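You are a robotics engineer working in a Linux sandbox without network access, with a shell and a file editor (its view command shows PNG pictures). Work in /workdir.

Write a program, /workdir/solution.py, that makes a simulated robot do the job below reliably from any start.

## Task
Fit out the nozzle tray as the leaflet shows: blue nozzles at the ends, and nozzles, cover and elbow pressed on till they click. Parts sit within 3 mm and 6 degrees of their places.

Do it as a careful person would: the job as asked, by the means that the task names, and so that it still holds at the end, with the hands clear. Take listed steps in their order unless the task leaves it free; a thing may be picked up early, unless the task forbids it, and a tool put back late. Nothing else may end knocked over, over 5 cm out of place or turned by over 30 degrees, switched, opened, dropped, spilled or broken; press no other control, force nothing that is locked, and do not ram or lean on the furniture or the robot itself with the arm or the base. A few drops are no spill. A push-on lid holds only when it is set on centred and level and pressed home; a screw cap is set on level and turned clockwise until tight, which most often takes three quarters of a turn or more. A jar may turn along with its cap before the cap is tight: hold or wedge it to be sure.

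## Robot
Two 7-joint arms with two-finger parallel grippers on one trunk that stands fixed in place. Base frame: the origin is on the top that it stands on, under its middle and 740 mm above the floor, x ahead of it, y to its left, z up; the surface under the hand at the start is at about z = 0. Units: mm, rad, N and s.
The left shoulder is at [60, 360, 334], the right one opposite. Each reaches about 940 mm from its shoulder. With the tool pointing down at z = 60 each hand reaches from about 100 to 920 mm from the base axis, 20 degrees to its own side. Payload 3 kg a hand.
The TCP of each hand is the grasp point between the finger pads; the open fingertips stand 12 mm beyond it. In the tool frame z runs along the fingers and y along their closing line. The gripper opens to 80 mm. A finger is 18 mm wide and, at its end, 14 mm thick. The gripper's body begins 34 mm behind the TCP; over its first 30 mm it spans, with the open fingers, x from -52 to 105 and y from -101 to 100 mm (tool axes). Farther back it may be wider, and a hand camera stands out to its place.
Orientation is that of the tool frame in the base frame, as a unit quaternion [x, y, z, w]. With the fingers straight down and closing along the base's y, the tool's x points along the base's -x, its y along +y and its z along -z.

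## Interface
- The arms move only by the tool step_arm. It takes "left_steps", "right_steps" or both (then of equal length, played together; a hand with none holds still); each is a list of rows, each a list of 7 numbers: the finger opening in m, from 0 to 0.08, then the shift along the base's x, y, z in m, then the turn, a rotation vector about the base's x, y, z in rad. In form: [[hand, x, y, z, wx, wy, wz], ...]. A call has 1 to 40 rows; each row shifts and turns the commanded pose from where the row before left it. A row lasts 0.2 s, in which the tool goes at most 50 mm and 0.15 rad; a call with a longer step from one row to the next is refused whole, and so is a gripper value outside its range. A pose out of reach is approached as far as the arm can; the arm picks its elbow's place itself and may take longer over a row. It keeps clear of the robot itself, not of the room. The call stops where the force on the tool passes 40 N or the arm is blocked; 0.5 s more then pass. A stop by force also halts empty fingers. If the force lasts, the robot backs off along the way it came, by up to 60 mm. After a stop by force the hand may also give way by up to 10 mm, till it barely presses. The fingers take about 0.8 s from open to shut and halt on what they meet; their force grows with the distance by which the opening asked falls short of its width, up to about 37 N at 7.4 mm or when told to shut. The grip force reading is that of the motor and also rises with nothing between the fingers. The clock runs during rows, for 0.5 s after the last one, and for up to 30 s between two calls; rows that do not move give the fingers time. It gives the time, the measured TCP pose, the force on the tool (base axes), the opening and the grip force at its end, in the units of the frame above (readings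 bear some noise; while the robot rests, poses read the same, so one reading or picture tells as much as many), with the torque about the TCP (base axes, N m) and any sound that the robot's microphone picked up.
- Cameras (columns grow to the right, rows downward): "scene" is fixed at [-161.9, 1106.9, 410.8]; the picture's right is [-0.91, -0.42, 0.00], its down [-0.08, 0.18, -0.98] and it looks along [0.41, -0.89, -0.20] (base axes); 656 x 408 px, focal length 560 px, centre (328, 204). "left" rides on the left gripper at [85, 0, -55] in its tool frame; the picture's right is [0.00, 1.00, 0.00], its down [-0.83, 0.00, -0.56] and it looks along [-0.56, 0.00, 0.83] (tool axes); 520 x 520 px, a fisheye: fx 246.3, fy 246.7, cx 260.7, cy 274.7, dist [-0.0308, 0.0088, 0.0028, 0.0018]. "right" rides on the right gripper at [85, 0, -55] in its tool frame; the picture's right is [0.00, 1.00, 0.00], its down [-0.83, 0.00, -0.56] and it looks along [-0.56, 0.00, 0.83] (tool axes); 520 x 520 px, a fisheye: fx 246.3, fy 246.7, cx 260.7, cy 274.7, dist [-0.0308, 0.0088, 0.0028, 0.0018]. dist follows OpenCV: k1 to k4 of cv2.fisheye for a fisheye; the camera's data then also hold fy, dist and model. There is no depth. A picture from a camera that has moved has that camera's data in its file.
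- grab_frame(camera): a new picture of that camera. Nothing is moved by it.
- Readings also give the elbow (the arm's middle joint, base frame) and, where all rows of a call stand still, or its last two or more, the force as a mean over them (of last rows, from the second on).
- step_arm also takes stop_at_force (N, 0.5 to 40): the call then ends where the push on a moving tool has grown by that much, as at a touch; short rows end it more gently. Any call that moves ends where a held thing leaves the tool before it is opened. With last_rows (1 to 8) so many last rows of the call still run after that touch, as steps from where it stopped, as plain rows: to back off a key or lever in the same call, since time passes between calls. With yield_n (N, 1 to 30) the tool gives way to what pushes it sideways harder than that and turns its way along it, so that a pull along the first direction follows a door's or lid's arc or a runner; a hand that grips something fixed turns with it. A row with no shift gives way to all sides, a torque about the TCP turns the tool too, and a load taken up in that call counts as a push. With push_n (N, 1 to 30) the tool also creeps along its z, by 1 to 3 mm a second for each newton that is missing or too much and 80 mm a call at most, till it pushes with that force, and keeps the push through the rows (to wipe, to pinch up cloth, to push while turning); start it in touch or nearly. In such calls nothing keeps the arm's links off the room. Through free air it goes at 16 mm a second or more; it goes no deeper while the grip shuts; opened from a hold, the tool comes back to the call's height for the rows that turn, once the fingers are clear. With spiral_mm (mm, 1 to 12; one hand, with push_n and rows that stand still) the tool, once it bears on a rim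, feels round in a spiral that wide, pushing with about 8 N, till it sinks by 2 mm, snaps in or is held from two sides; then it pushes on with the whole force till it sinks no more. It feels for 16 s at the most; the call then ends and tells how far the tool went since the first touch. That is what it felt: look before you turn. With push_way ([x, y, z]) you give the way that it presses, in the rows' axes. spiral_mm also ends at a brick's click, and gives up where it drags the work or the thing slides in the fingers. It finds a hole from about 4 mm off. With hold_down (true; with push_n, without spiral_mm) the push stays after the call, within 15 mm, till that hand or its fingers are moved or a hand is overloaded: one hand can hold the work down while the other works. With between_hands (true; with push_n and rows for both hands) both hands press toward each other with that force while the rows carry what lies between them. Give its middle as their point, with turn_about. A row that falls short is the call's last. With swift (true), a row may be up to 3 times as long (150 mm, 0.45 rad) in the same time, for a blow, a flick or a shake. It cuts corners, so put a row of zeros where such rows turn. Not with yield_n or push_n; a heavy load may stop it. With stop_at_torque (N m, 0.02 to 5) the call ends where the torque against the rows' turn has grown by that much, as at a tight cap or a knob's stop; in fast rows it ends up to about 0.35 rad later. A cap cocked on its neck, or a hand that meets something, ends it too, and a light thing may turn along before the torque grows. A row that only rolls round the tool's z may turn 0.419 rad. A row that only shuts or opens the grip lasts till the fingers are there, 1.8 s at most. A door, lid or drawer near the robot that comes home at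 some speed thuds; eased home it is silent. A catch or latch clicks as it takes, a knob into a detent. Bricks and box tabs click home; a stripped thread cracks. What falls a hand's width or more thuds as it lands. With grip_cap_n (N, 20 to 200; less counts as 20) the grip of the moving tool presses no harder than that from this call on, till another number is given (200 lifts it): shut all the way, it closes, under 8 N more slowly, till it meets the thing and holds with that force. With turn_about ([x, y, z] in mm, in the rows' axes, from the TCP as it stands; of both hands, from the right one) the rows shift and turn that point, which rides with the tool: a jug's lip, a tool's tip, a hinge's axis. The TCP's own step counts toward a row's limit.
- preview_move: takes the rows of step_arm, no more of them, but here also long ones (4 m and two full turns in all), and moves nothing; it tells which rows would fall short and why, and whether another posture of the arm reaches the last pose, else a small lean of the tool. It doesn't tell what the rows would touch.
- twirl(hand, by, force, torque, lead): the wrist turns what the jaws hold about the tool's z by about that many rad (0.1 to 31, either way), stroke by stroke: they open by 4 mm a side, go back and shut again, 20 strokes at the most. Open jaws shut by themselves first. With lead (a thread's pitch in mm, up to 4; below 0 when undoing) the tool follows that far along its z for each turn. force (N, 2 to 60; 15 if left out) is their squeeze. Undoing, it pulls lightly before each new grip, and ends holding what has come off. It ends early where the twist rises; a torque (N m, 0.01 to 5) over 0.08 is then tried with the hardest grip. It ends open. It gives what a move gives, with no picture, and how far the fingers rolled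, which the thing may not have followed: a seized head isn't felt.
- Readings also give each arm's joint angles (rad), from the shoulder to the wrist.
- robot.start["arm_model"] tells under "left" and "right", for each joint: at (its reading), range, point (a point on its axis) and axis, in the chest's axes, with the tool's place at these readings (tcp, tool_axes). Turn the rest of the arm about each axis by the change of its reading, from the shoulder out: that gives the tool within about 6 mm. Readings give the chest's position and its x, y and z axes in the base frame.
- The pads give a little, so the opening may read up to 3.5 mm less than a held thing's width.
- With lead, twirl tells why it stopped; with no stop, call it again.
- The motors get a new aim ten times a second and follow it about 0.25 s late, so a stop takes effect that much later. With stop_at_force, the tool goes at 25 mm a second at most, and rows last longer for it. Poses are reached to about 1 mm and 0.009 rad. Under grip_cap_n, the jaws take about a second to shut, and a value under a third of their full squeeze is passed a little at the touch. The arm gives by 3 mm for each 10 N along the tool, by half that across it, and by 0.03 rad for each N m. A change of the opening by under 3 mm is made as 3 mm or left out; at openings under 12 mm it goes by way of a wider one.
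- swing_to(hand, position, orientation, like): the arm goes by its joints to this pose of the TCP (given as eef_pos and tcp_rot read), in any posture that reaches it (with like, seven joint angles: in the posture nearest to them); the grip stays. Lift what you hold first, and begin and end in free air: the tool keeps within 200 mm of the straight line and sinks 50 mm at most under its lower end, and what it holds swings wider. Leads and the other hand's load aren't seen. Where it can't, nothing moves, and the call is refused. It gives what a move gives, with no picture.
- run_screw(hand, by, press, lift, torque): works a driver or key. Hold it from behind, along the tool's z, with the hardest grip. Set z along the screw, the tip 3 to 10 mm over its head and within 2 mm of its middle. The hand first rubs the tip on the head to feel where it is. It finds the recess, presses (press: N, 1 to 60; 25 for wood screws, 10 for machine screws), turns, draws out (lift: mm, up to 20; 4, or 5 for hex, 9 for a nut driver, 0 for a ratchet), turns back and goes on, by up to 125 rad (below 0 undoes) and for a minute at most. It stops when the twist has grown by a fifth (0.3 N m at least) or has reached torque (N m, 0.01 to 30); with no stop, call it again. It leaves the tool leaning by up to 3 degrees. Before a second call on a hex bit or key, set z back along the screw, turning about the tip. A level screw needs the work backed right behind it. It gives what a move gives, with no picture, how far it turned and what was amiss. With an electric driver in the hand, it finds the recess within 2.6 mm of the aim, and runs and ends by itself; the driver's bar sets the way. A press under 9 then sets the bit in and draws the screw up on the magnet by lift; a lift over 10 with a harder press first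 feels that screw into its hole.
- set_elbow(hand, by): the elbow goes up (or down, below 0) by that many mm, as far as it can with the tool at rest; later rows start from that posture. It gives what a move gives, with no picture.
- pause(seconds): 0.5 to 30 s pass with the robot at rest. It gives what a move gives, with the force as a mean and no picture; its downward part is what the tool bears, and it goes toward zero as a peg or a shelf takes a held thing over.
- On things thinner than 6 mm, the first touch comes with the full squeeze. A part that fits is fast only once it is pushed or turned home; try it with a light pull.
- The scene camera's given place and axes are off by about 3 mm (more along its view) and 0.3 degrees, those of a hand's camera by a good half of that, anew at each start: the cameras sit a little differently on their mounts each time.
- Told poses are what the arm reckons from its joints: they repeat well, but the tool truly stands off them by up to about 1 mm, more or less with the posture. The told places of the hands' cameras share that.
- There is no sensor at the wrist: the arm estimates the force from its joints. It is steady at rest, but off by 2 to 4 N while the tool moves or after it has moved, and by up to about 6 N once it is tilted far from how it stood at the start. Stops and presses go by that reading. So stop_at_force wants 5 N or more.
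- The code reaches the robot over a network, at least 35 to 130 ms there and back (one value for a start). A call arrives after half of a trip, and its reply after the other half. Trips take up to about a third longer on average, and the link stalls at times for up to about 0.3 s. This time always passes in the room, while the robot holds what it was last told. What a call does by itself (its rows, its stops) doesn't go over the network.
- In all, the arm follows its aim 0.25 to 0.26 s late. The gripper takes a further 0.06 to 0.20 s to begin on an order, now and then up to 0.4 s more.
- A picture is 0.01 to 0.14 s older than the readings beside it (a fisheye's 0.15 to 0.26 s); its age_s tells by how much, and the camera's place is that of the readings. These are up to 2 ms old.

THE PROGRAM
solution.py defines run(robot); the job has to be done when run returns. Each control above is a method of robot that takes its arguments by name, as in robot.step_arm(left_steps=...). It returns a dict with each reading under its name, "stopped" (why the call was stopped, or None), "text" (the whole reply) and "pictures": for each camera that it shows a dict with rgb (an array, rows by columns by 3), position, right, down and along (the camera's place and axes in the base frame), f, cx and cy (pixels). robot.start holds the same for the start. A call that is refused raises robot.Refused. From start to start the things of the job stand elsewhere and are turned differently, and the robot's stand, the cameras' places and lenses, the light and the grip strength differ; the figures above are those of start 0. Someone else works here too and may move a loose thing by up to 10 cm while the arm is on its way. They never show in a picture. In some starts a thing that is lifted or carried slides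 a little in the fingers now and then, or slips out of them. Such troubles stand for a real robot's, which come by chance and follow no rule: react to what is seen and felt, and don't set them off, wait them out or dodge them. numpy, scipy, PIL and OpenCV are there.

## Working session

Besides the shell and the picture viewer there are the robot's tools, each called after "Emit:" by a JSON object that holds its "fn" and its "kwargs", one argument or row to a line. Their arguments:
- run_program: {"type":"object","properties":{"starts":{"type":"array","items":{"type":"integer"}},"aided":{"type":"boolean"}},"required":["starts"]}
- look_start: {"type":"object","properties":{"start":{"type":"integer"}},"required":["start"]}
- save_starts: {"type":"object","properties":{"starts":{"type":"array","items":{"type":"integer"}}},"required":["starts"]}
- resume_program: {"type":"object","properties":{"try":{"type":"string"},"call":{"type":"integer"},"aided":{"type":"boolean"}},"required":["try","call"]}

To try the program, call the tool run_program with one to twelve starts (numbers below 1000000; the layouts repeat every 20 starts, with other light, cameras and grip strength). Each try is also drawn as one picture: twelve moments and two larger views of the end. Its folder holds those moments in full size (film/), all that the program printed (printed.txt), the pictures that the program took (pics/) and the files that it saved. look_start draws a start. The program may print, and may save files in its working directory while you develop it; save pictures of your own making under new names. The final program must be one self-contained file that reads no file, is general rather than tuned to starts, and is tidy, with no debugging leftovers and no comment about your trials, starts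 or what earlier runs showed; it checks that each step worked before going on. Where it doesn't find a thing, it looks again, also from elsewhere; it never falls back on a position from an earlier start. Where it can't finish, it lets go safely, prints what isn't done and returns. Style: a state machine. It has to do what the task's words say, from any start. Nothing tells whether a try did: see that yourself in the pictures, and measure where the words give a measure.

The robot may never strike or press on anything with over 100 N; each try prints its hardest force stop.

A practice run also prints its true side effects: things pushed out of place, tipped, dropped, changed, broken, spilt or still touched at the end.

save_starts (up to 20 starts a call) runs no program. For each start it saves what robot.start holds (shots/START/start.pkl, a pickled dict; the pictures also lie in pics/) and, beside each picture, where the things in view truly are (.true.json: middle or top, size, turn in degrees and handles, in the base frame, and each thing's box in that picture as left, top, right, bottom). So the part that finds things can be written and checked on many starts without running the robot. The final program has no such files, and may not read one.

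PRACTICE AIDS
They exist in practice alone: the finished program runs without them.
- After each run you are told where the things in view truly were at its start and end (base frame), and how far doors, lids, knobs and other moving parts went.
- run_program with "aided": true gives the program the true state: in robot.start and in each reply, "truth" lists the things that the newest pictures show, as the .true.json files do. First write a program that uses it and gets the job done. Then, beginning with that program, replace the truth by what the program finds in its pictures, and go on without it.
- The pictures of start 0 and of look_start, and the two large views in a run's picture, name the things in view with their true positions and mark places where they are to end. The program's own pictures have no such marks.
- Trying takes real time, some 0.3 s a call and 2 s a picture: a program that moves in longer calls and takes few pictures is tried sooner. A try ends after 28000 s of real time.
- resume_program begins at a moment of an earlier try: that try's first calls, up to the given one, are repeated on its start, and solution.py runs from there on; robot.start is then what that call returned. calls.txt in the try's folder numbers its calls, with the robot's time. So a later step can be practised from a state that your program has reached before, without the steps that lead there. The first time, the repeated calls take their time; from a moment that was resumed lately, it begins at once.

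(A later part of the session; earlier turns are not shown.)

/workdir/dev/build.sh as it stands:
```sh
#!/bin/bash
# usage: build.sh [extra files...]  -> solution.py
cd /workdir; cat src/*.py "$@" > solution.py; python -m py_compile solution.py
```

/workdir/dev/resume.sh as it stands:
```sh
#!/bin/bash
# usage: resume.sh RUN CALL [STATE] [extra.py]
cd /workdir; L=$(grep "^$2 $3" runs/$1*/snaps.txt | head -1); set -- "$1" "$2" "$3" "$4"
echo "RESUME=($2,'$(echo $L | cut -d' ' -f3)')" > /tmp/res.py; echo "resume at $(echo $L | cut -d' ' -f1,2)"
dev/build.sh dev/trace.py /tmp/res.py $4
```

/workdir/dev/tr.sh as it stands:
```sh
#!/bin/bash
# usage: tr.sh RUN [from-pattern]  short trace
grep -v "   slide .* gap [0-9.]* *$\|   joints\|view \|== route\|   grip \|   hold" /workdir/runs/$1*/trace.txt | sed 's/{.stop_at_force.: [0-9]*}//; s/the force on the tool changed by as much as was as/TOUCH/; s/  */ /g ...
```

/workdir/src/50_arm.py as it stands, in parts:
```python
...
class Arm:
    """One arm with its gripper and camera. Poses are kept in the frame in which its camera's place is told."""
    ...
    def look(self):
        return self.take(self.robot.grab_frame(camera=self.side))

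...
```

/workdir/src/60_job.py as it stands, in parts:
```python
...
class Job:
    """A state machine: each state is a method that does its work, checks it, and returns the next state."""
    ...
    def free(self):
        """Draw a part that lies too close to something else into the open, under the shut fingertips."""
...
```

```bash
cd /workdir && grep -n "!!" runs/033_start28/trace.txt | cut -c1-120; dev/tr.sh 033_start28 | cut -c1-165 | grep -v "^== choose\|^== recover" | sed -n '/== inspect .blue/,$p' | head -90
```

```text
370:   !! Trouble the right arm was halted: stopped in row 4 (right hand): the held thing left the tool; the commanded p
449:   !! Trouble it has landed 7 mm above its seat and 1 mm beside it
469:   !! Trouble it has landed 10 mm above its seat and 0 mm beside it
489:   !! Trouble it has landed 10 mm above its seat and 1 mm beside it
== inspect [blue nozzle] t=401.2 call=216
 part [341.2 154.3 28.3] up=True sc=0.78 grip right cost 0.0 w16 o28 at [341.2 154.5 44.7] yaw 105 lean 0 room 5.7 cpu 1.2
== approach [blue nozzle] t=414.7 call=219
 fit approach drip sup 0.76 at [340.8 154.1 24.4] d [-0.4 0.6 -0.3] ERR [0.8 -2. -0.6] tilt 1.4/0 yaw 0.0/-90.0
== pick [blue nozzle] t=417.5 call=221
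 feel right at [340.8 154.3 44.8] goal [340.8 154.2 44.4] F [0.2, -2.1, 2.1] gap 27.4 
== present [blue nozzle] t=424.1 call=225
 slide right at [292.8 103.8 122.2] goal [239.9 49.4 122. ] F [-0.5, 1.9, -0.3] gap 0.0 the held thing left the tool; the commanded pose i 
 !! Trouble the right arm was halted: stopped in row 4 (right hand): the held thing left the tool; the commanded pose is now the measured one
 part [379.8 44. 19.5] up=False sc=0.86 grip right cost 17.2 w16 o23 at [375.3 39.2 25.7] yaw 47 lean 0 room -0.9 cpu 0.4
== inspect [blue nozzle] t=428.4 call=228
 part [380.1 43.9 19.5] up=False sc=0.84 grip right cost 16.8 w16 o23 at [375.5 39.1 25.5] yaw 46 lean 0 room -0.6 cpu 1.4
== free [blue nozzle] t=431.4 call=230
 feel left at [382.1 47.1 39.2] goal [380.8 47.8 35.5] F [-0.3, 0.7, 2.0] gap 0.0 TOUCH 
 part [399.7 43.9 19.5] up=False sc=0.84 grip right cost 1.2 w8 o20 at [389. 32.6 25.5] yaw 46 lean 0 room 3.5 cpu 0.8
== inspect [blue nozzle] t=450.2 call=236
 part [405.8 43.2 19.2] up=False sc=0.78 grip right cost 3.0 w8 o20 at [395.2 31.8 27.8] yaw 47 lean 0 room 3.8 cpu 1.3
== approach [blue nozzle] t=459.5 call=239
 fit approach drip sup 0.90 at [403.6 41.7 19. ] d [0.2 0.1 -0.2] ERR [0.6 -1.1 -1. ] tilt 91.1/90 yaw 137.5/-43.0
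== pick [blue nozzle] t=462.6 call=241
 feel right at [395.8 32.9 28.3] goal [395.5 32.9 27.6] F [2.5, -0.6, 1.7] gap 20.4 
== hand_over [blue nozzle] t=469.4 call=245
 swing left [-0.7 -0.5 -0. 2.7 -0. 1. -0.7] -> [-1.3 1. 1.9 2.6 -0.7 0.5 1.1] err [-0.5 0.1 -0.6]
 fit hand_over drip sup 0.83 at [410.2 -45.4 136.5] d [-0.1 0.7 -0.3] ERR [0.2 -0.3 -1.4] tilt 44.6/44 yaw -179.0/26.0
 feel left at [410.5 -30.9 151.1] goal [409.8 -31.4 150.7] F [1.0, -0.1, 1.5] gap 32.1 
 swing right [0.1 -0.4 0.6 2.6 0.3 0.9 -1.2] -> [0.6 -0.4 0. 2.6 0. 0.9 -0.9] err [-0.1 -0.1 0.3]
 swing left [-0.8 0.3 1.8 2.3 -0.3 0.9 1.1] -> [0.8 -0.1 0.1 2.3 0. 0.9 0.9] err [0.1 -0.2 0.1]
== present [blue nozzle] t=501.9 call=261
 fit find_in_hand drip sup 0.80 at [249.4 -19.9 102.1] d [-0.1 -0.1 0.3] ERR [-0.6 -0.9 -0.9] tilt 0.2/1 yaw 90.1/-56.0
 fit find_in_hand drip sup 0.81 at [249.4 -19.7 102.4] d [-0. -0.9 -0.3] ERR [-0.6 -0.6 -0.6] tilt 0.8/1 yaw 90.2/-56.0
 fit find_base liner sup 0.73 at [248.6 -109.6 33.6] d [-0.3 -0.5 -0.4] ERR [-0.4 0.4 -0.4] tilt 0.0/0 yaw -90.1/90.0
 fit find_in_hand drip sup 0.78 at [249.1 14.6 53.4] d [0. -0.1 0.1] ERR [-0.9 -0.4 -1.6] tilt 0.2/1 yaw 90.2/-56.0
 fit find_in_hand drip sup 0.79 at [249.2 14.1 53.2] d [0.1 -0.5 -0.2] ERR [-0.8 -0.8 -1.8] tilt 0.5/1 yaw 90.1/-56.0
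 fit find_base liner sup 0.69 at [248.3 -108.6 33.5] d [-0.4 1. -0.5] ERR [-0.7 1.4 -0.5] tilt 0.0/0 yaw -89.9/90.0
== insert [blue nozzle] t=507.6 call=265
 feel left at [248.7 15.3 60.7] goal [248.1 15. 52.6] F [0.7, -0.1, 1.9] gap 15.0 TOUCH 
 push left at [248.8 15.2 60.7] goal [248.2 15. 58.7] F [-0.1, 1.4, 8.0] gap 15.0 
 push left at [248.9 14.8 60.6] goal [248.2 15. 56.7] F [-0.7, 2.2, 13.2] gap 15.0 
 push left at [248.9 13.8 60.5] goal [248.2 15. 54.7] F [-0.5, 0.8, 17.1] gap 15.0 
 push left at [249.3 12.9 59.9] goal [248.2 15. 52.7] F [0.0, -0.1, 19.3] gap 15.0 
 push left at [249.5 11.8 59.5] goal [248.2 15. 50.7] F [-0.4, -1.0, 23.8] gap 14.8 
 push left at [249.3 12.2 59.5] goal [248.2 15. 56.6] F [1.7, -3.4, 8.1] gap 14.8 
 fit find_in_hand drip sup 0.33 at [248.7 12.6 39.7] d [-0.2 -0. 0.3] ERR [-0.3 -2.4 -2.3] tilt 0.3/9 yaw 90.3/-57.0
 fit find_in_hand drip sup 0.61 at [248.8 14.8 40.8] d [-0.1 0.7 0.2] ERR [-0.2 -0.6 -1.3] tilt 6.8/9 yaw 90.4/-57.0
 !! Trouble it has landed 7 mm above its seat and 1 mm beside it
== present [blue nozzle] t=518.9 call=275
 fit find_in_hand drip sup 0.51 at [247.7 -19.8 103. ] d [-0.2 -0. 0.1] ERR [-0.3 0.2 -1. ] tilt 0.2/2 yaw 91.0/-59.0
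 fit find_in_hand drip sup 0.60 at [247.6 -19.5 103.1] d [-0.3 -0. -0.1] ERR [-0.4 0.3 -0.9] tilt 4.6/2 yaw 90.9/-59.0
 fit find_base liner sup 0.58 at [247.6 -108.3 33.6] d [0.4 -0.7 -0.4] ERR [-1.4 -0.3 -0.4] tilt 0.1/0 yaw -90.1/90.0
 fit find_in_hand drip sup 0.50 at [247.2 15.8 53.1] d [-0.2 0. -0.2] ERR [-0.8 -0.2 -0.9] tilt 0.2/1 yaw 90.5/-60.0
 fit find_in_hand drip sup 0.75 at [247.3 13.7 52.2] d [-0.1 -0.3 -0.2] ERR [-0.7 -2.2 -1.8] tilt 3.0/1 yaw 90.1/-60.0
 fit find_base liner sup 0.80 at [247.5 -105.7 33.9] d [-0.1 0.5 -0.1] ERR [-1.5 2.3 -0.1] tilt 0.0/0 yaw -90.0/90.0
== insert [blue nozzle] t=522.7 call=279
 feel left at [247.9 18.8 64. ] goal [247.8 19. 52.8] F [0.5, 0.4, 4.4] gap 14.8 TOUCH 
 !! Trouble it has landed 10 mm above its seat and 0 mm beside it
== present [blue nozzle] t=527.2 call=282
 fit find_in_hand drip sup 0.66 at [237.2 -15.1 101.7] d [0.2 -0.1 0.1] ERR [-0.8 -1.1 -2.3] tilt 0.3/2 yaw 75.0/-75.0
 fit find_in_hand drip sup 0.74 at [237.4 -14.6 102.1] d [0.3 0.5 0.5] ERR [-0.7 -0.5 -1.9] tilt 0.3/2 yaw 75.1/-75.0
 fit find_base liner sup 0.69 at [247.7 -108.3 33.9] d [0.2 -0.6 -0.1] ERR [-1.3 -0.3 -0.1] tilt 0.0/0 yaw -90.1/90.0
 fit find_in_hand drip sup 0.56 at [248. 15.4 53.7] d [-0.1 0. -0.1] ERR [-1. -1.6 -2.3] tilt 0.1/2 yaw 75.1/-75.0
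 fit find_in_hand drip sup 0.63 at [248.3 16.7 55. ] d [0. 0.3 0.3] ERR [-0.6 -0.2 -1. ] tilt 1.1/2 yaw 75.1/-75.0
 fit find_base liner sup 0.46 at [247.7 -108.6 33.8] d [-0. -0.3 -0.2] ERR [-1.3 -0.6 -0.2] tilt 0.0/0 yaw -90.1/90.0
== insert [blue nozzle] t=531.1 call=286
 feel left at [248.5 17.4 64. ] goal [248.6 17.5 52.6] F [1.0, 0.0, 0.3] gap 14.8 TOUCH 
 !! Trouble it has landed 10 mm above its seat and 1 mm beside it
== finish [blue nozzle] t=534.2 call=288
== lay_down [blue nozzle] t=535.6 call=289
 feel left at [417.7 28.6 42.8] goal [418.3 29.7 43. ] F [0.6, 0.3, 2.8] gap 14.8 
END 547.3 ['blue nozzle', 'blue nozzle', 'cone', 'cover', 'elbow']
```

```bash
cd /workdir && dev/tr.sh 033_start20 | cut -c1-165 | grep -v "^== choose\|^== recover" | sed -n '/== present .cone/,$p' | head -24; echo; grep -n -B12 -A8 "passed its limit" runs/033_start20/trace.txt | cut -c1-180 | head -40; echo; grep -h -A3 "== insert .\(white\|blue\)" runs/033*/trace.txt | grep feel | awk '{gsub(/[][]/," "); print $2, $6,$7, "short", $8-$12-1}' | tr '\n' ';'
```

```text
== present [cone] t=608.5 call=332
 fit find_in_hand cone sup 0.79 at [279.5 -126.7 102.1] d [0.1 -0. 0.1] ERR [0.6 1.3 0.1] tilt 0.4/1 yaw 75.2/117.0
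 fit find_in_hand cone sup 0.80 at [279.6 -126.8 102. ] d [1.6 -0.9 -1. ] ERR [0.7 1.2 0. ] tilt 0.9/1 yaw 75.3/117.0
 fit find_base liner sup 0.95 at [249.2 -109.5 34. ] d [-0.4 -0.3 0. ] ERR [0.2 0.5 0. ] tilt 0.0/0 yaw -89.5/90.0
 fit find_in_hand cone sup 0.76 at [248.4 -109.8 58.8] d [-0.1 -0. 0.1] ERR [0.4 0.1 -0.2] tilt 0.3/1 yaw 75.6/117.0
 fit find_in_hand cone sup 0.77 at [248.2 -109.7 58.9] d [-0.3 0.1 0.2] ERR [0.3 0.2 -0.1] tilt 0.7/1 yaw 75.7/117.0
 fit find_base liner sup 0.83 at [249.7 -109.1 33.8] d [-0.5 0.4 -0.2] ERR [0.7 0.9 -0.2] tilt 0.0/0 yaw -90.0/90.0
== insert [cone] t=614.6 call=336
 feel left at [250.9 -110. 66.7] goal [250.5 -109.5 53.4] F [1.3, 1.2, 2.3] gap 27.0 TOUCH 
 !! Trouble it has landed 12 mm above its seat and 1 mm beside it
== present [cone] t=620.1 call=339
 fit find_in_hand cone sup 0.87 at [219.1 -91.8 101.5] d [-0. -0. 0.1] ERR [1.1 0.2 0.5] tilt 0.1/0 yaw -104.5/-63.0
 fit find_in_hand cone sup 0.86 at [219.3 -92. 101.8] d [-0.7 0.3 -0.7] ERR [1.3 0. 0.8] tilt 0.2/0 yaw -104.6/-63.0
 fit find_base liner sup 0.15 at [253.3 -107.5 34. ] d [0.5 0.6 0. ] ERR [35.3 -14.5 -55. ] tilt 0.0/1 yaw -90.0/-89.0
 !! Trouble the liner is not made out
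== present [cone] t=627.9 call=342
 fit find_in_hand cone sup 0.85 at [219.5 -91.3 101.7] d [-0. -0. 0.] ERR [0.6 0.7 0.7] tilt 0.1/0 yaw -105.0/-64.0
 fit find_in_hand cone sup 0.83 at [219.9 -91.5 102. ] d [-0.5 0.3 -0.7] ERR [0.9 0.6 1. ] tilt 0.2/0 yaw -105.0/-64.0
 fit find_base liner sup 0.17 at [249.4 -107.6 34. ] d [0.6 0.5 0. ] ERR [30.4 -15.6 -55. ] tilt 0.0/1 yaw -90.0/-90.0
 !! Trouble the liner is not made out
== present [cone] t=631.2 call=345
 fit find_in_hand cone sup 0.87 at [219.9 -91.8 101.7] d [0. -0. 0.] ERR [0.9 1.3 0.7] tilt 0.3/0 yaw -104.9/-64.0
 fit find_in_hand cone sup 0.85 at [220.1 -91.9 102. ] d [-0.6 0.3 -0.8] ERR [1.2 1.1 1. ] tilt 0.3/0 yaw -104.9/-64.0
 fit find_base liner sup 0.10 at [249.8 -107.2 34.1] d [0.1 0.8 0.1] ERR [30.8 -14.2 -54.9] tilt 0.0/1 yaw -90.1/-90.0

254-== choose [white nozzle] t=305.0 call=160
255-   part [311.5 100.9  19.9] up=False sc=0.79 grip right cost 38.4 w8 o20 at [325.4  93.9  28.4] yaw 153 lean 0 room -8.6 cpu 1.1
256-== inspect [white nozzle] t=305.0 call=160
257-   joints left [330. 600. 300.] yaw -0 lean 0 [-0.6 -0.6 -0.1  2.7 -0.   1.  -0.7]
258-   joints right [258. 128. 105.] yaw 153 lean 0 [ 1.1  0.3  0.1  2.3 -0.1  0.5 -1.4]
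259-   view 28 right inspect tool [257.  128.7 104.4] aimerr [-0.5  0.2 -0.2]
260-   part [311.4 102.   20.4] up=False sc=0.76 grip right cost 37.1 w8 o20 at [325.2  94.8  28.8] yaw 153 lean 0 room -8.2 cpu 0.9
261-== free [white nozzle] t=319.3 call=163
262-   joints right [310. 104.  52.] yaw 90 lean 0 [ 1.2  0.5 -0.1  2.3  0.1  0.4 -0.6]
263-   feel right {'stop_at_force': 8} at [309.5 105.   39.9] goal [309.6 104.5  36.4] F [0.3, -2.6, 0.4] gap 0.0  the force on the tool changed by as much as was as 
264-   joints right [310. 104.  39.] yaw 90 lean 0 [ 1.2  0.5 -0.1  2.3  0.1  0.4 -0.6]
265-   joints right [298. 105.  40.] yaw 90 lean 0 [ 1.2  0.5 -0.1  2.3  0.1  0.4 -0.5]
266:   slide right  at [298.2 105.5  39.9] goal [281.6 104.4  38.9] F [0.7, -1.7, 0.4] gap 0.0  the force on the tool passed its limit at 40 N (th 
267:   !! Trouble the right arm was halted: stopped in row 6 (right hand): the force on the tool passed its limit at 40 N (the readings are from after the stop); the commanded pose
268-== recover [white nozzle] t=329.4 call=167
269-   grip right  at [298.1 104.7  40.5] goal [298.2 105.5  39.9] F [1.3, -2.3, -0.5] gap 4.1   
270-   joints right [298. 105.  85.] yaw 90 lean 0 [ 1.2  0.4 -0.1  2.3  0.1  0.5 -0.5]
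271-== choose [white nozzle] t=332.2 call=169
272-   part [311.4 102.   20.4] up=False sc=0.76 grip right cost 37.1 w8 o20 at [325.2  94.8  28.8] yaw 153 lean 0 room -8.2 cpu 1.2
273-== inspect [white nozzle] t=332.2 call=169
274-   joints right [258. 130. 105.] yaw 153 lean 0 [ 1.1  0.3  0.1  2.3 -0.1  0.5 -1.4]
275-   view 29 right inspect tool [257.8 128.7 105.1] aimerr [-0.2 -0.7  0.1]
--
573-   joints left [219. -91. 122.] yaw 150 lean 0 [ 0.5  0.2  0.7  2.5 -0.3  0.5 -2.2]
574-   view 55 left present tool [218.  -90.9 121.8] aimerr [-0.5  0.2 -0.2]
575-   fit find_in_hand cone sup 0.86 at [218.9 -91.4 101.4] d [-0. -0.  0.] ERR [0.9 0.6 0.4] tilt 0.1/1 yaw -105.0/-64.0
576-   fit find_in_hand cone sup 0.86 at [219.  -91.4 101.5] d [ 0.1 -0.1  0.1] ERR [0.9 0.6 0.5] tilt 0.1/1 yaw -105.0/-64.0
577-   hold [ 0.8  0.  20.4] change [ 0.  0. -0.] [-0.  -0.   0.1]
578-   fit find_base liner sup 0.10 at [ 247.4 -106.9   33.9] d [-0.3  0.2 -0.1] ERR [ 29.4 -14.9 -55.1] tilt 0.0/1 yaw -89.2/-90.0
579-   !! Trouble the liner is not made out
580-== finish [cone] t=635.7 call=350
581-   joints left [218. -91. 152.] yaw 150 lean 0 [ 0.5  0.1  0.8  2.5 -0.2  0.6 -2.3]
582-== lay_down [cone] t=637.7 call=351
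583-   joints left [419.  30.  47.] yaw -90 lean 1 [ 0.4  0.4  0.3  2.4 -0.3  0.4 -0.6]
584-   joints left [421.  27.  56.] yaw -91 lean 1 [ 0.4  0.4  0.3  2.4 -0.3  0.4 -0.6]
585:   slide left  at [420.9  27.5  56. ] goal [419.   30.4  47.4] F [2.6, -0.5, 3.4] gap 27.0  the force on the tool passed its limit at 45 N (th 
586:   !! Trouble the left arm was halted: stopped in row 2 (left hand): the force on the tool passed its limit at 45 N (the readings are from after the stop); the commanded pose i
587-   joints left [330. 600. 300.] yaw -0 lean 0 [-0.5 -0.6 -0.2  2.7 -0.1  1.  -0.6]
588-END 648.3 ['cone', 'cover', 'elbow']

right 248.3 -27.7 short 6.1;right 248.9 -71.9 short 5.8;left 251.5 -144.4 short 5.9;left 250.4 -189.6 short 7.5;right 249. 15.6 short 4.5;left 250.1 -232.7 short 6.7;right 250.3 -28.2 short 5.4;left 251.8 -72.6 short 7.3;right 249.7 -30.6 short 4.5;right 249.8 -74.5 short 4.9;left 250.2 -144.3 short 5.7;left 248.1 -190.3 short 6.2;left 248.7 15.3 short 7.1;left 247.9 18.8 short 10.2;left 248.5 17.4 short 10.4;left 248.6 -129.2 short 7.3;left 250.3 -173.3 short 6.2;left 251. -244.7 short 5.9;left 250.9 -289.3 short 6.9;left 250.2 -82.8 short 10.3;left 249.4 -84.8 short 6.6;left 248.5 -80.2 short 7.5;left 249.7 -81.9 short 11;
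```

```bash
cd /workdir && grep -n -B8 -A3 "out of reach" runs/033_start33/trace.txt | cut -c1-180 | head -24;  dev/tr.sh 033_start33 | cut -c1-165 | grep -v "^== choose\|^== recover" | sed -n '/== present .blue/,$p' | head -64
```

```text
38-   joints left [ 250. -209.   86.] yaw 180 lean 0 [ 1.1  0.5  0.2  2.  -0.1  0.6 -1.8]
39-   view 9 left present tool [ 250.1 -209.6   86.5] aimerr [ 0.2 -0.1  0.4]
40-   fit find_in_hand liner sup 0.96 at [ 250.4 -209.5   70.4] d [ 0.1  0.1 -0. ] ERR [-0.6  0.5 -0.6] tilt 0.3/0 yaw 89.9/-90.0
41-   fit find_in_hand liner sup 0.96 at [ 250.4 -209.5   70.4] d [ 0.1  0.1 -0. ] ERR [-0.6  0.5 -0.6] tilt 0.3/0 yaw 89.9/-90.0
42-   hold [ 0.3 -0.  16.1] change [ 0.1 -0.1  0. ] [-0.  -0.2 -0. ]
43-   fit find_base nozzle tray sup 0.79 at [ 249.1 -209.5   -0.4] d [-0.7 -0.  -0.4] ERR [-0.9  0.4 -0.4] tilt 0.0/0 yaw -90.1/-90.0
44-== slip_in [liner] t=54.1 call=22
45-   joints left [ 243. -211.   92.] yaw 180 lean 19 [ 1.4  0.5 -0.1  2.1 -0.5  0.5 -1.4]
46:   slide left {'stop_at_force': 15} at [ 243.3 -211.    92.2] goal [ 248.7 -209.7   52.7] F [0.6, 0.3, -1.6] gap 12.9  out of reach 
47:   !! Trouble the left arm was halted: out of reach
48-== recover [liner] t=56.8 call=23
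49-   joints left [ 243. -211.  122.] yaw 180 lean 19 [ 1.4  0.4 -0.1  2.1 -0.5  0.6 -1.4]
50-== route [liner] t=58.4 call=24
== present [blue nozzle] t=418.4 call=229
 fit find_in_hand drip sup 0.76 at [251.4 -119.9 101.7] d [-0.2 -0. 0.2] ERR [-0.6 0.1 -1.3] tilt 0.1/2 yaw -0.4/-91.0
 fit find_in_hand drip sup 0.75 at [251.4 -119.6 102. ] d [-0.2 0.2 0.4] ERR [-0.6 0.3 -1. ] tilt 0.3/2 yaw -0.4/-91.0
 fit find_base liner sup 0.55 at [250.4 -207.4 34.1] d [-0.4 -0.3 0.1] ERR [0.4 1.6 0.1] tilt 0.0/0 yaw -89.7/90.0
 fit find_in_hand drip sup 0.74 at [249.6 -82.6 53.9] d [-0. 0. 0.1] ERR [-0.4 0.4 -1.1] tilt 0.2/2 yaw 0.2/-90.0
 fit find_in_hand drip sup 0.79 at [249.6 -82.3 54.1] d [-0.1 0.3 0.3] ERR [-0.4 0.7 -0.9] tilt 0.4/2 yaw 0.3/-90.0
 fit find_base liner sup 0.64 at [249.5 -205.4 34.6] d [-0.9 2.1 0.6] ERR [-0.5 3.6 0.6] tilt 0.1/0 yaw -90.1/90.0
== insert [blue nozzle] t=423.3 call=233
 feel left at [250.2 -82.8 65.5] goal [250. -81.9 54.2] F [0.0, 0.6, 0.2] gap 15.0 TOUCH 
 !! Trouble it has landed 10 mm above its seat and 1 mm beside it
== present [blue nozzle] t=428.3 call=236
 fit find_in_hand drip sup 0.78 at [249.8 -116.4 101.6] d [-0.1 0. -0. ] ERR [-0.2 -0.4 -1.4] tilt 0.4/3 yaw -0.6/-90.0
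 fit find_in_hand drip sup 0.83 at [249.8 -115.9 101.8] d [-0.1 0.5 0.2] ERR [-0.2 0. -1.2] tilt 1.4/3 yaw -0.4/-90.0
 fit find_base liner sup 0.56 at [249. -207.4 34.5] d [-0.4 -0. 0.5] ERR [-1. 1.6 0.5] tilt 0.1/0 yaw -90.3/90.0
 fit find_in_hand drip sup 0.79 at [249.8 -83.2 54.9] d [0.1 0. 0. ] ERR [-1.2 -0.2 -1.1] tilt 0.4/3 yaw -0.1/-90.0
 fit find_in_hand drip sup 0.83 at [249.8 -82.7 55. ] d [0.1 0.5 0.2] ERR [-1.2 0.2 -1. ] tilt 1.6/3 yaw -0.2/-90.0
 fit find_base liner sup 0.57 at [249.3 -207.1 34.2] d [0.3 0.3 0.2] ERR [-0.7 1.9 0.2] tilt 0.0/0 yaw -90.1/90.0
== insert [blue nozzle] t=432.1 call=240
 feel left at [249.4 -84.8 61.5] goal [249.6 -83.7 53.9] F [0.2, 0.4, 0.6] gap 15.0 TOUCH 
 push left at [249.6 -84.7 61.5] goal [249.7 -83.7 59.5] F [0.0, -1.4, 4.2] gap 15.0 
 push left at [249.7 -84.7 61.5] goal [249.7 -83.7 57.5] F [-0.6, 0.9, 9.5] gap 15.0 
 push left at [249.7 -85. 61.4] goal [249.7 -83.7 55.5] F [-1.2, 2.3, 14.2] gap 15.0 
 push left at [250.2 -86.9 60.9] goal [249.7 -83.7 53.5] F [-2.3, -0.7, 16.5] gap 15.3 
 push left at [249.9 -87.9 60.6] goal [249.7 -83.7 51.5] F [-2.7, -1.9, 18.5] gap 15.0 
 push left at [249.9 -88.4 60.2] goal [249.7 -83.7 49.5] F [-3.6, -4.3, 20.7] gap 15.0 
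 push left at [250. -90. 58.6] goal [249.7 -83.7 47.5] F [-3.5, -5.5, 22.5] gap 15.3 
 push left at [250.2 -90.8 57.6] goal [249.7 -83.7 45.5] F [-2.9, -7.0, 23.5] gap 15.0 
 push left at [249.9 -88.2 58. ] goal [249.7 -83.7 51.4] F [-1.7, -7.8, 11.6] gap 15.0 
 fit find_in_hand drip sup 0.42 at [250. -87.9 38.1] d [0.2 -0.1 0.3] ERR [-0.9 -0.8 -2.9] tilt 0.9/14 yaw -0.3/-89.0
 fit find_in_hand drip sup 0.77 at [249.9 -84.8 41. ] d [0. 0. -0.1] ERR [-1.1 1.6 -0. ] tilt 10.9/14 yaw 0.3/-89.0
 !! Trouble it has landed 6 mm above its seat and 2 mm beside it
== present [blue nozzle] t=446.8 call=253
 fit find_in_hand drip sup 0.47 at [259.1 -117.1 105.1] d [0. -0. 0.3] ERR [-0.9 2.9 0.1] tilt 0.2/7 yaw 14.3/-74.0
 fit find_in_hand drip sup 0.66 at [259.8 -119.3 104.5] d [0.3 -0.6 -0.5] ERR [-0.2 0.9 -0.6] tilt 2.7/7 yaw 14.3/-74.0
 fit find_base liner sup 0.70 at [249. -206.9 35.3] d [-0.3 0.3 1.3] ERR [-2. 2.1 1.3] tilt 0.1/0 yaw -90.3/90.0
 fit find_in_hand drip sup 0.64 at [249.6 -83.1 55.3] d [0. 0. 0.] ERR [-0.4 0.9 -0.7] tilt 0.1/4 yaw 14.3/-74.0
 fit find_in_hand drip sup 0.73 at [250. -84.3 55. ] d [-0.1 0.5 0.5] ERR [-0.1 -0. -1. ] tilt 5.5/4 yaw 14.7/-74.0
 fit find_base liner sup 0.52 at [249.7 -206.8 34.3] d [-0.3 1. 0.3] ERR [-1.3 2.2 0.3] tilt 0.0/0 yaw -89.7/90.0
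== insert [blue nozzle] t=451.1 call=257
 feel left at [248.5 -80.2 59.8] goal [248.3 -79.9 51.3] F [-0.3, 0.2, -1.0] gap 15.0 TOUCH 
 push left at [248.6 -80.3 59.8] goal [248.2 -80. 57.8] F [-1.1, 2.0, 4.3] gap 15.0 
 push left at [248.6 -80.4 59.8] goal [248.2 -80. 55.8] F [-1.9, 3.4, 9.1] gap 15.0 
 push left at [248.6 -80.7 59.7] goal [248.2 -80. 53.8] F [-0.5, 3.4, 13.2] gap 15.0 
 push left at [248.8 -82. 59.4] goal [248.2 -80. 51.8] F [-2.1, 1.2, 17.2] gap 15.0 
 push left at [249.3 -82.8 59. ] goal [248.2 -80. 49.8] F [-1.0, 0.9, 21.0] gap 15.0 
 push left at [249.4 -83.3 58.9] goal [248.2 -80. 47.8] F [-1.4, 0.2, 22.9] gap 15.0 
 push left at [250. -85.2 58.1] goal [248.2 -80. 45.8] F [-2.0, -3.3, 25.8] gap 15.3 
 push left at [249.5 -84.4 58.3] goal [248.2 -80. 52.4] F [0.3, -5.7, 10.4] gap 15.3 
 fit find_in_hand drip sup 0.36 at [250.1 -86.2 40.4] d [0. 0. 0.3] ERR [0.1 -1.1 -1.6] tilt 0.8/6 yaw 15.3/-73.0
 fit find_in_hand drip sup 0.62 at [249.9 -85.7 40.5] d [-0.1 0.2 0.2] ERR [0. -1.1 -1.5] tilt 7.8/6 yaw 14.4/-73.0
== press [blue nozzle] t=466.3 call=270
 feel left at [249.3 -82.7 61.1] goal [249.1 -82.8 61.3] F [-0.9, 0.6, -0.5] gap 0.0 
 push left at [249.3 -82.7 61.2] goal [249.1 -82.8 61.3] F [-0.9, 0.6, -0.5] gap 0.0 
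 push left at [249.3 -82.7 61.2] goal [249.1 -82.8 61.3] F [-0.8, 0.7, -0.4] gap 0.0 
== check [blue nozzle] t=473.1 call=275
 fit check drip sup 0.33 at [246.6 -83.6 34.3] d [-0.5 0.2 -0.1] ERR [-4.4 17.4 -4.7] tilt 0.1/90 yaw 15.3/1.0
 !! Trouble it does not sit in its seat
 part [373.5 -51. 19.3] up=False sc=0.78 grip right cost 36.2 w8 o15 at [367.2 -66.9 24.6] yaw 68 lean 15 room -7.5 cpu 0.4
== inspect [blue nozzle] t=477.1 call=279
 part [372.9 -51.3 19.5] up=False sc=0.79 grip right cost 39.5 w8 o15 at [365.7 -67.5 27.7] yaw 66 lean 15 room -8.2 cpu 1.1
== free [blue nozzle] t=486.5 call=282
 feel right at [372.2 -45.9 39.9] goal [372.1 -46.3 35.5] F [0.0, -1.0, 0.2] gap 0.0 TOUCH 
 part [392.5 -51.3 19.5] up=False sc=0.79 grip right cost 1.1 w8 o20 at [386.1 -65.5 25.6] yaw 66 lean 0 room 3.6 cpu 0.4
== inspect [blue nozzle] t=498.1 call=287
```

```bash
cd /workdir && grep -n -B12 -A6 "!!" runs/033_start21/trace.txt | grep -v "view\|== recover" | cut -c1-180 | head -70
```

```text
206-   part [388.  -37.   20.2] up=False sc=0.79 grip right cost 3.6 w8 o15 at [398.9 -48.2  26.1] yaw 134 lean 0 room 3.0 cpu 1.1
207-== inspect [white nozzle] t=241.3 call=125
208-   joints left [330. 600. 300.] yaw -0 lean 0 [-0.5 -0.6 -0.2  2.7 -0.1  1.  -0.6]
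209-   joints right [346.   6. 105.] yaw 134 lean 0 [ 0.9  0.2  0.   2.5 -0.   0.4 -1.4]
211-   part [388.8 -35.8  20. ] up=False sc=0.79 grip right cost 7.7 w8 o15 at [399.8 -46.8  25.9] yaw 135 lean 0 room 1.7 cpu 1.1
212-== free [white nozzle] t=254.1 call=128
213-   joints right [ 330. -600.  300.] yaw 0 lean 0 [-0.3 -0.6 -0.4  2.7 -0.3  1.  -0.5]
214-   joints left [385. -29.  52.] yaw 180 lean 0 [ 0.7  0.4  0.1  2.4 -0.1  0.4 -2.2]
215-   feel left {'stop_at_force': 8} at [384.4 -30.   39.6] goal [385.  -28.9  36. ] F [-1.2, 0.7, 3.3] gap 0.0  the force on the tool changed by as much as was as 
216-   joints left [385. -30.  40.] yaw 180 lean 0 [ 0.7  0.5  0.1  2.3 -0.2  0.3 -2.1]
217-   slide left  at [384.6 -30.2  39.8] goal [385.  -29.1  38.6] F [-0.8, -0.4, 1.2] gap 0.6  the force on the tool passed its limit at 40 N (th 
218:   !! Trouble the left arm was halted: stopped in row 2 (left hand): the force on the tool passed its limit at 40 N (the readings are from after the stop); the commanded pose i
220-   grip left  at [384.4 -30.   39.5] goal [384.6 -30.2  39.8] F [-0.1, 0.8, 1.4] gap 6.0   
221-   joints left [384. -30.  40.] yaw 180 lean 0 [ 0.7  0.5  0.1  2.3 -0.2  0.3 -2.1]
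222-   slide left  at [384.1 -29.8  39.6] goal [384.5 -30.3  84.8] F [0.7, -0.1, 2.3] gap 6.0  the force on the tool passed its limit at 40 N (th 
223:   !! Trouble the left arm was halted: stopped in row 1 (left hand): the force on the tool passed its limit at 40 N (the readings are from after the stop); the commanded pose i
225-   grip left  at [384.1 -29.8  39.6] goal [384.1 -29.8  39.6] F [0.8, -0.1, 2.2] gap 9.9   
226-   joints left [384. -30.  85.] yaw 180 lean 0 [ 0.7  0.3  0.2  2.4 -0.1  0.4 -2.2]
227-== choose [white nozzle] t=275.8 call=136
228-   part [388.8 -35.8  20. ] up=False sc=0.79 grip right cost 7.4 w8 o15 at [399.8 -46.8  25.9] yaw 135 lean 0 room 1.7 cpu 1.1
229-== inspect [white nozzle] t=275.8 call=136
230-   joints left [330. 600. 300.] yaw -0 lean 0 [-0.5 -0.6 -0.2  2.7 -0.1  1.  -0.6]
231-   joints right [347.   7. 105.] yaw 135 lean 0 [ 0.9  0.2  0.   2.5 -0.   0.4 -1.4]
233-   part [389.  -34.6  20.5] up=False sc=0.77 grip right cost 11.9 w8 o15 at [400.  -45.7  26.2] yaw 135 lean 0 room 0.6 cpu 1.0
234-== free [white nozzle] t=288.4 call=139
235-   joints right [ 330. -600.  300.] yaw 0 lean 0 [-0.3 -0.6 -0.4  2.7 -0.3  1.  -0.5]
236-   joints left [385. -28.  53.] yaw 180 lean 0 [ 0.7  0.4  0.1  2.4 -0.1  0.4 -2.2]
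237-   feel left {'stop_at_force': 8} at [385.2 -29.6  39.5] goal [385.2 -27.8  36.5] F [-0.8, 0.3, 2.1] gap 0.0  the force on the tool changed by as much as was as 
238-   joints left [385. -30.  39.] yaw 180 lean 0 [ 0.7  0.5  0.1  2.3 -0.2  0.3 -2.1]
239-   slide left  at [385.3 -29.6  39.5] goal [385.2 -27.9  38.5] F [-0.7, -0.6, 2.0] gap 0.0  the force on the tool passed its limit at 40 N (th 
240:   !! Trouble the left arm was halted: stopped in row 2 (left hand): the force on the tool passed its limit at 40 N (the readings are from after the stop); the commanded pose i
242-   grip left  at [385.2 -29.5  39.5] goal [385.3 -29.6  39.5] F [0.2, -0.2, 0.9] gap 3.9   
243-   joints left [385. -30.  84.] yaw 180 lean 0 [ 0.7  0.3  0.2  2.4 -0.1  0.4 -2.2]
244-== choose [white nozzle] t=308.2 call=145
245-   part [389.  -34.6  20.5] up=False sc=0.77 grip right cost 10.8 w8 o15 at [400.  -45.7  26.2] yaw 135 lean 0 room 0.6 cpu 1.1
246-== inspect [white nozzle] t=308.2 call=145
```

```bash
cd /workdir && cat > dev/e1.py <<'E'

def tru(r, *names, near=None):
    out=[]
    for n in names:
        ts=[t for t in r.get('truth') or [] if n in t['name']]
        if ts:
            t=min(ts,key=lambda t:np.linalg.norm(np.array(t['centre'])-near)); out.append(f"{n[:5]} {[int(c) for c in t['centre']]} t{t['tilt']} y{t['yaw']:.0f}")
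    return ' '.join(out)
def experiment(j):
    f0=Arm.follow
    def f(self,path,*a,**k):
        r=f0(self,path,*a,**k)
        if self.aim[2,3]<45: print([l for l in r['text'].splitlines() if not l.startswith(('right_','chest','left_tcp','left_jo','left_el','left jo','right jo'))], tru(r,'white',near=self.aim[:3,3])); self.look()
        return r
    Arm.follow=f
    try: j.free()
    except Trouble as e: print(e)
E
dev/resume.sh 033_start21 128 free dev/e1.py
```

```text
resume at 128 free
```

Emit:
{"fn": "resume_program", "kwargs": {
  "try": "033_start21",
  "call": 128,
  "aided": true
}}

```text
start 21: the program ran to its end; ended at 275 s after 9 calls; force stops 0; side effects: none; picture: runs/034_start21/film.png
truly, at the start (base frame, mm): tray liner middle [440.0, 80.0, 30.0], turned -90.0 degrees; splash cone middle [509.0, -21.0, 14.0], turned 89.0 degrees; white drip nozzle middle [355.0, 237.0, 20.0], turned -169.0 degrees; white drip nozzle middle [311.0, 107.0, 20.0], turned 161.0 degrees; blue drip nozzle middle [378.0, 186.0, 20.0], turned 62.0 degrees; white drip nozzle middle [340.0, 68.0, 28.0], turned -90.0 degrees; white drip nozzle middle [388.0, -19.0, 20.0], turned 44.0 degrees; blue drip nozzle middle [366.0, 34.0, 20.0], turned -17.0 degrees; tray cover middle [440.0, -300.0, 25.0], turned -90.0 degrees; feed elbow middle [372.0, -398.0, 20.0], turned 97.0 degrees; tray leaflet middle [620.0, -110.0, 133.0], turned -90.0 degrees; tray kit board middle [335.0, -110.0, 16.0], turned -90.0 degrees; nozzle tray middle [250.0, -110.0, 35.0], turned -90.0 degrees
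truly, at the end (base frame, mm): tray liner middle [250.0, -110.0, 40.0], turned 90.0 degrees; splash cone middle [509.0, -21.0, 14.0], turned 89.0 degrees; white drip nozzle middle [355.0, 237.0, 20.0], turned -169.0 degrees; white drip nozzle middle [250.0, -74.0, 37.0], turned 14.0 degrees; blue drip nozzle middle [378.0, 186.0, 20.0], turned 62.0 degrees; white drip nozzle middle [250.0, -30.0, 37.0], turned -50.0 degrees; white drip nozzle middle [393.0, -55.0, 20.0], turned -134.0 degrees; blue drip nozzle middle [366.0, 34.0, 20.0], turned -17.0 degrees; tray cover middle [440.0, -300.0, 25.0], turned -90.0 degrees; feed elbow middle [372.0, -398.0, 20.0], turned 97.0 degrees; tray kit board middle [335.0, -110.0, 16.0], turned -90.0 degrees; nozzle tray middle [250.0, -110.0, 35.0], turned -90.0 degrees; tray leaflet middle [620.0, -110.0, 133.0], turned -90.0 degrees
['time_s: 269.3', 'left_eef_pos: [383.8, -30.1, 40.0]', 'left_ft_force: [-0.2, 0.2, 2.6]', 'left_ft_torque: [0.01, 0.01, 0.09]', 'left_finger_gap: 0.0', 'left_grasp_force: 32.5', "stopped in row 12 (left hand): the force on the tool changed by as much as was asked; the commanded pose now lies on the row's line, as far along as the tool got"] white [390, -37, 20] t90 y-135
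['time_s: 270.3', 'left_eef_pos: [383.7, -30.1, 39.9]', 'left_ft_force: [-1.2, 1.1, 5.4]', 'left_ft_torque: [0.08, 0.08, 0.07]', 'left_finger_gap: 0.0', 'left_grasp_force: 32.3'] white [390, -37, 20] t90 y-135
['time_s: 273.2', 'left_eef_pos: [383.2, -57.8, 40.4]', 'left_ft_force: [-2.3, 3.7, 5.7]', 'left_ft_torque: [-0.11, 0.03, 0.11]', 'left_finger_gap: 0.0', 'left_grasp_force: 32.2'] white [394, -54, 20] t87 y-136
```

```bash
cd /workdir && cat > dev/only_survey.py <<'E'

Job.choose=lambda self:(self.left.look(),None)[1]
Job.finish=lambda self:None
E
dev/build.sh dev/trace.py dev/only_survey.py
```

```text
(no output)
```

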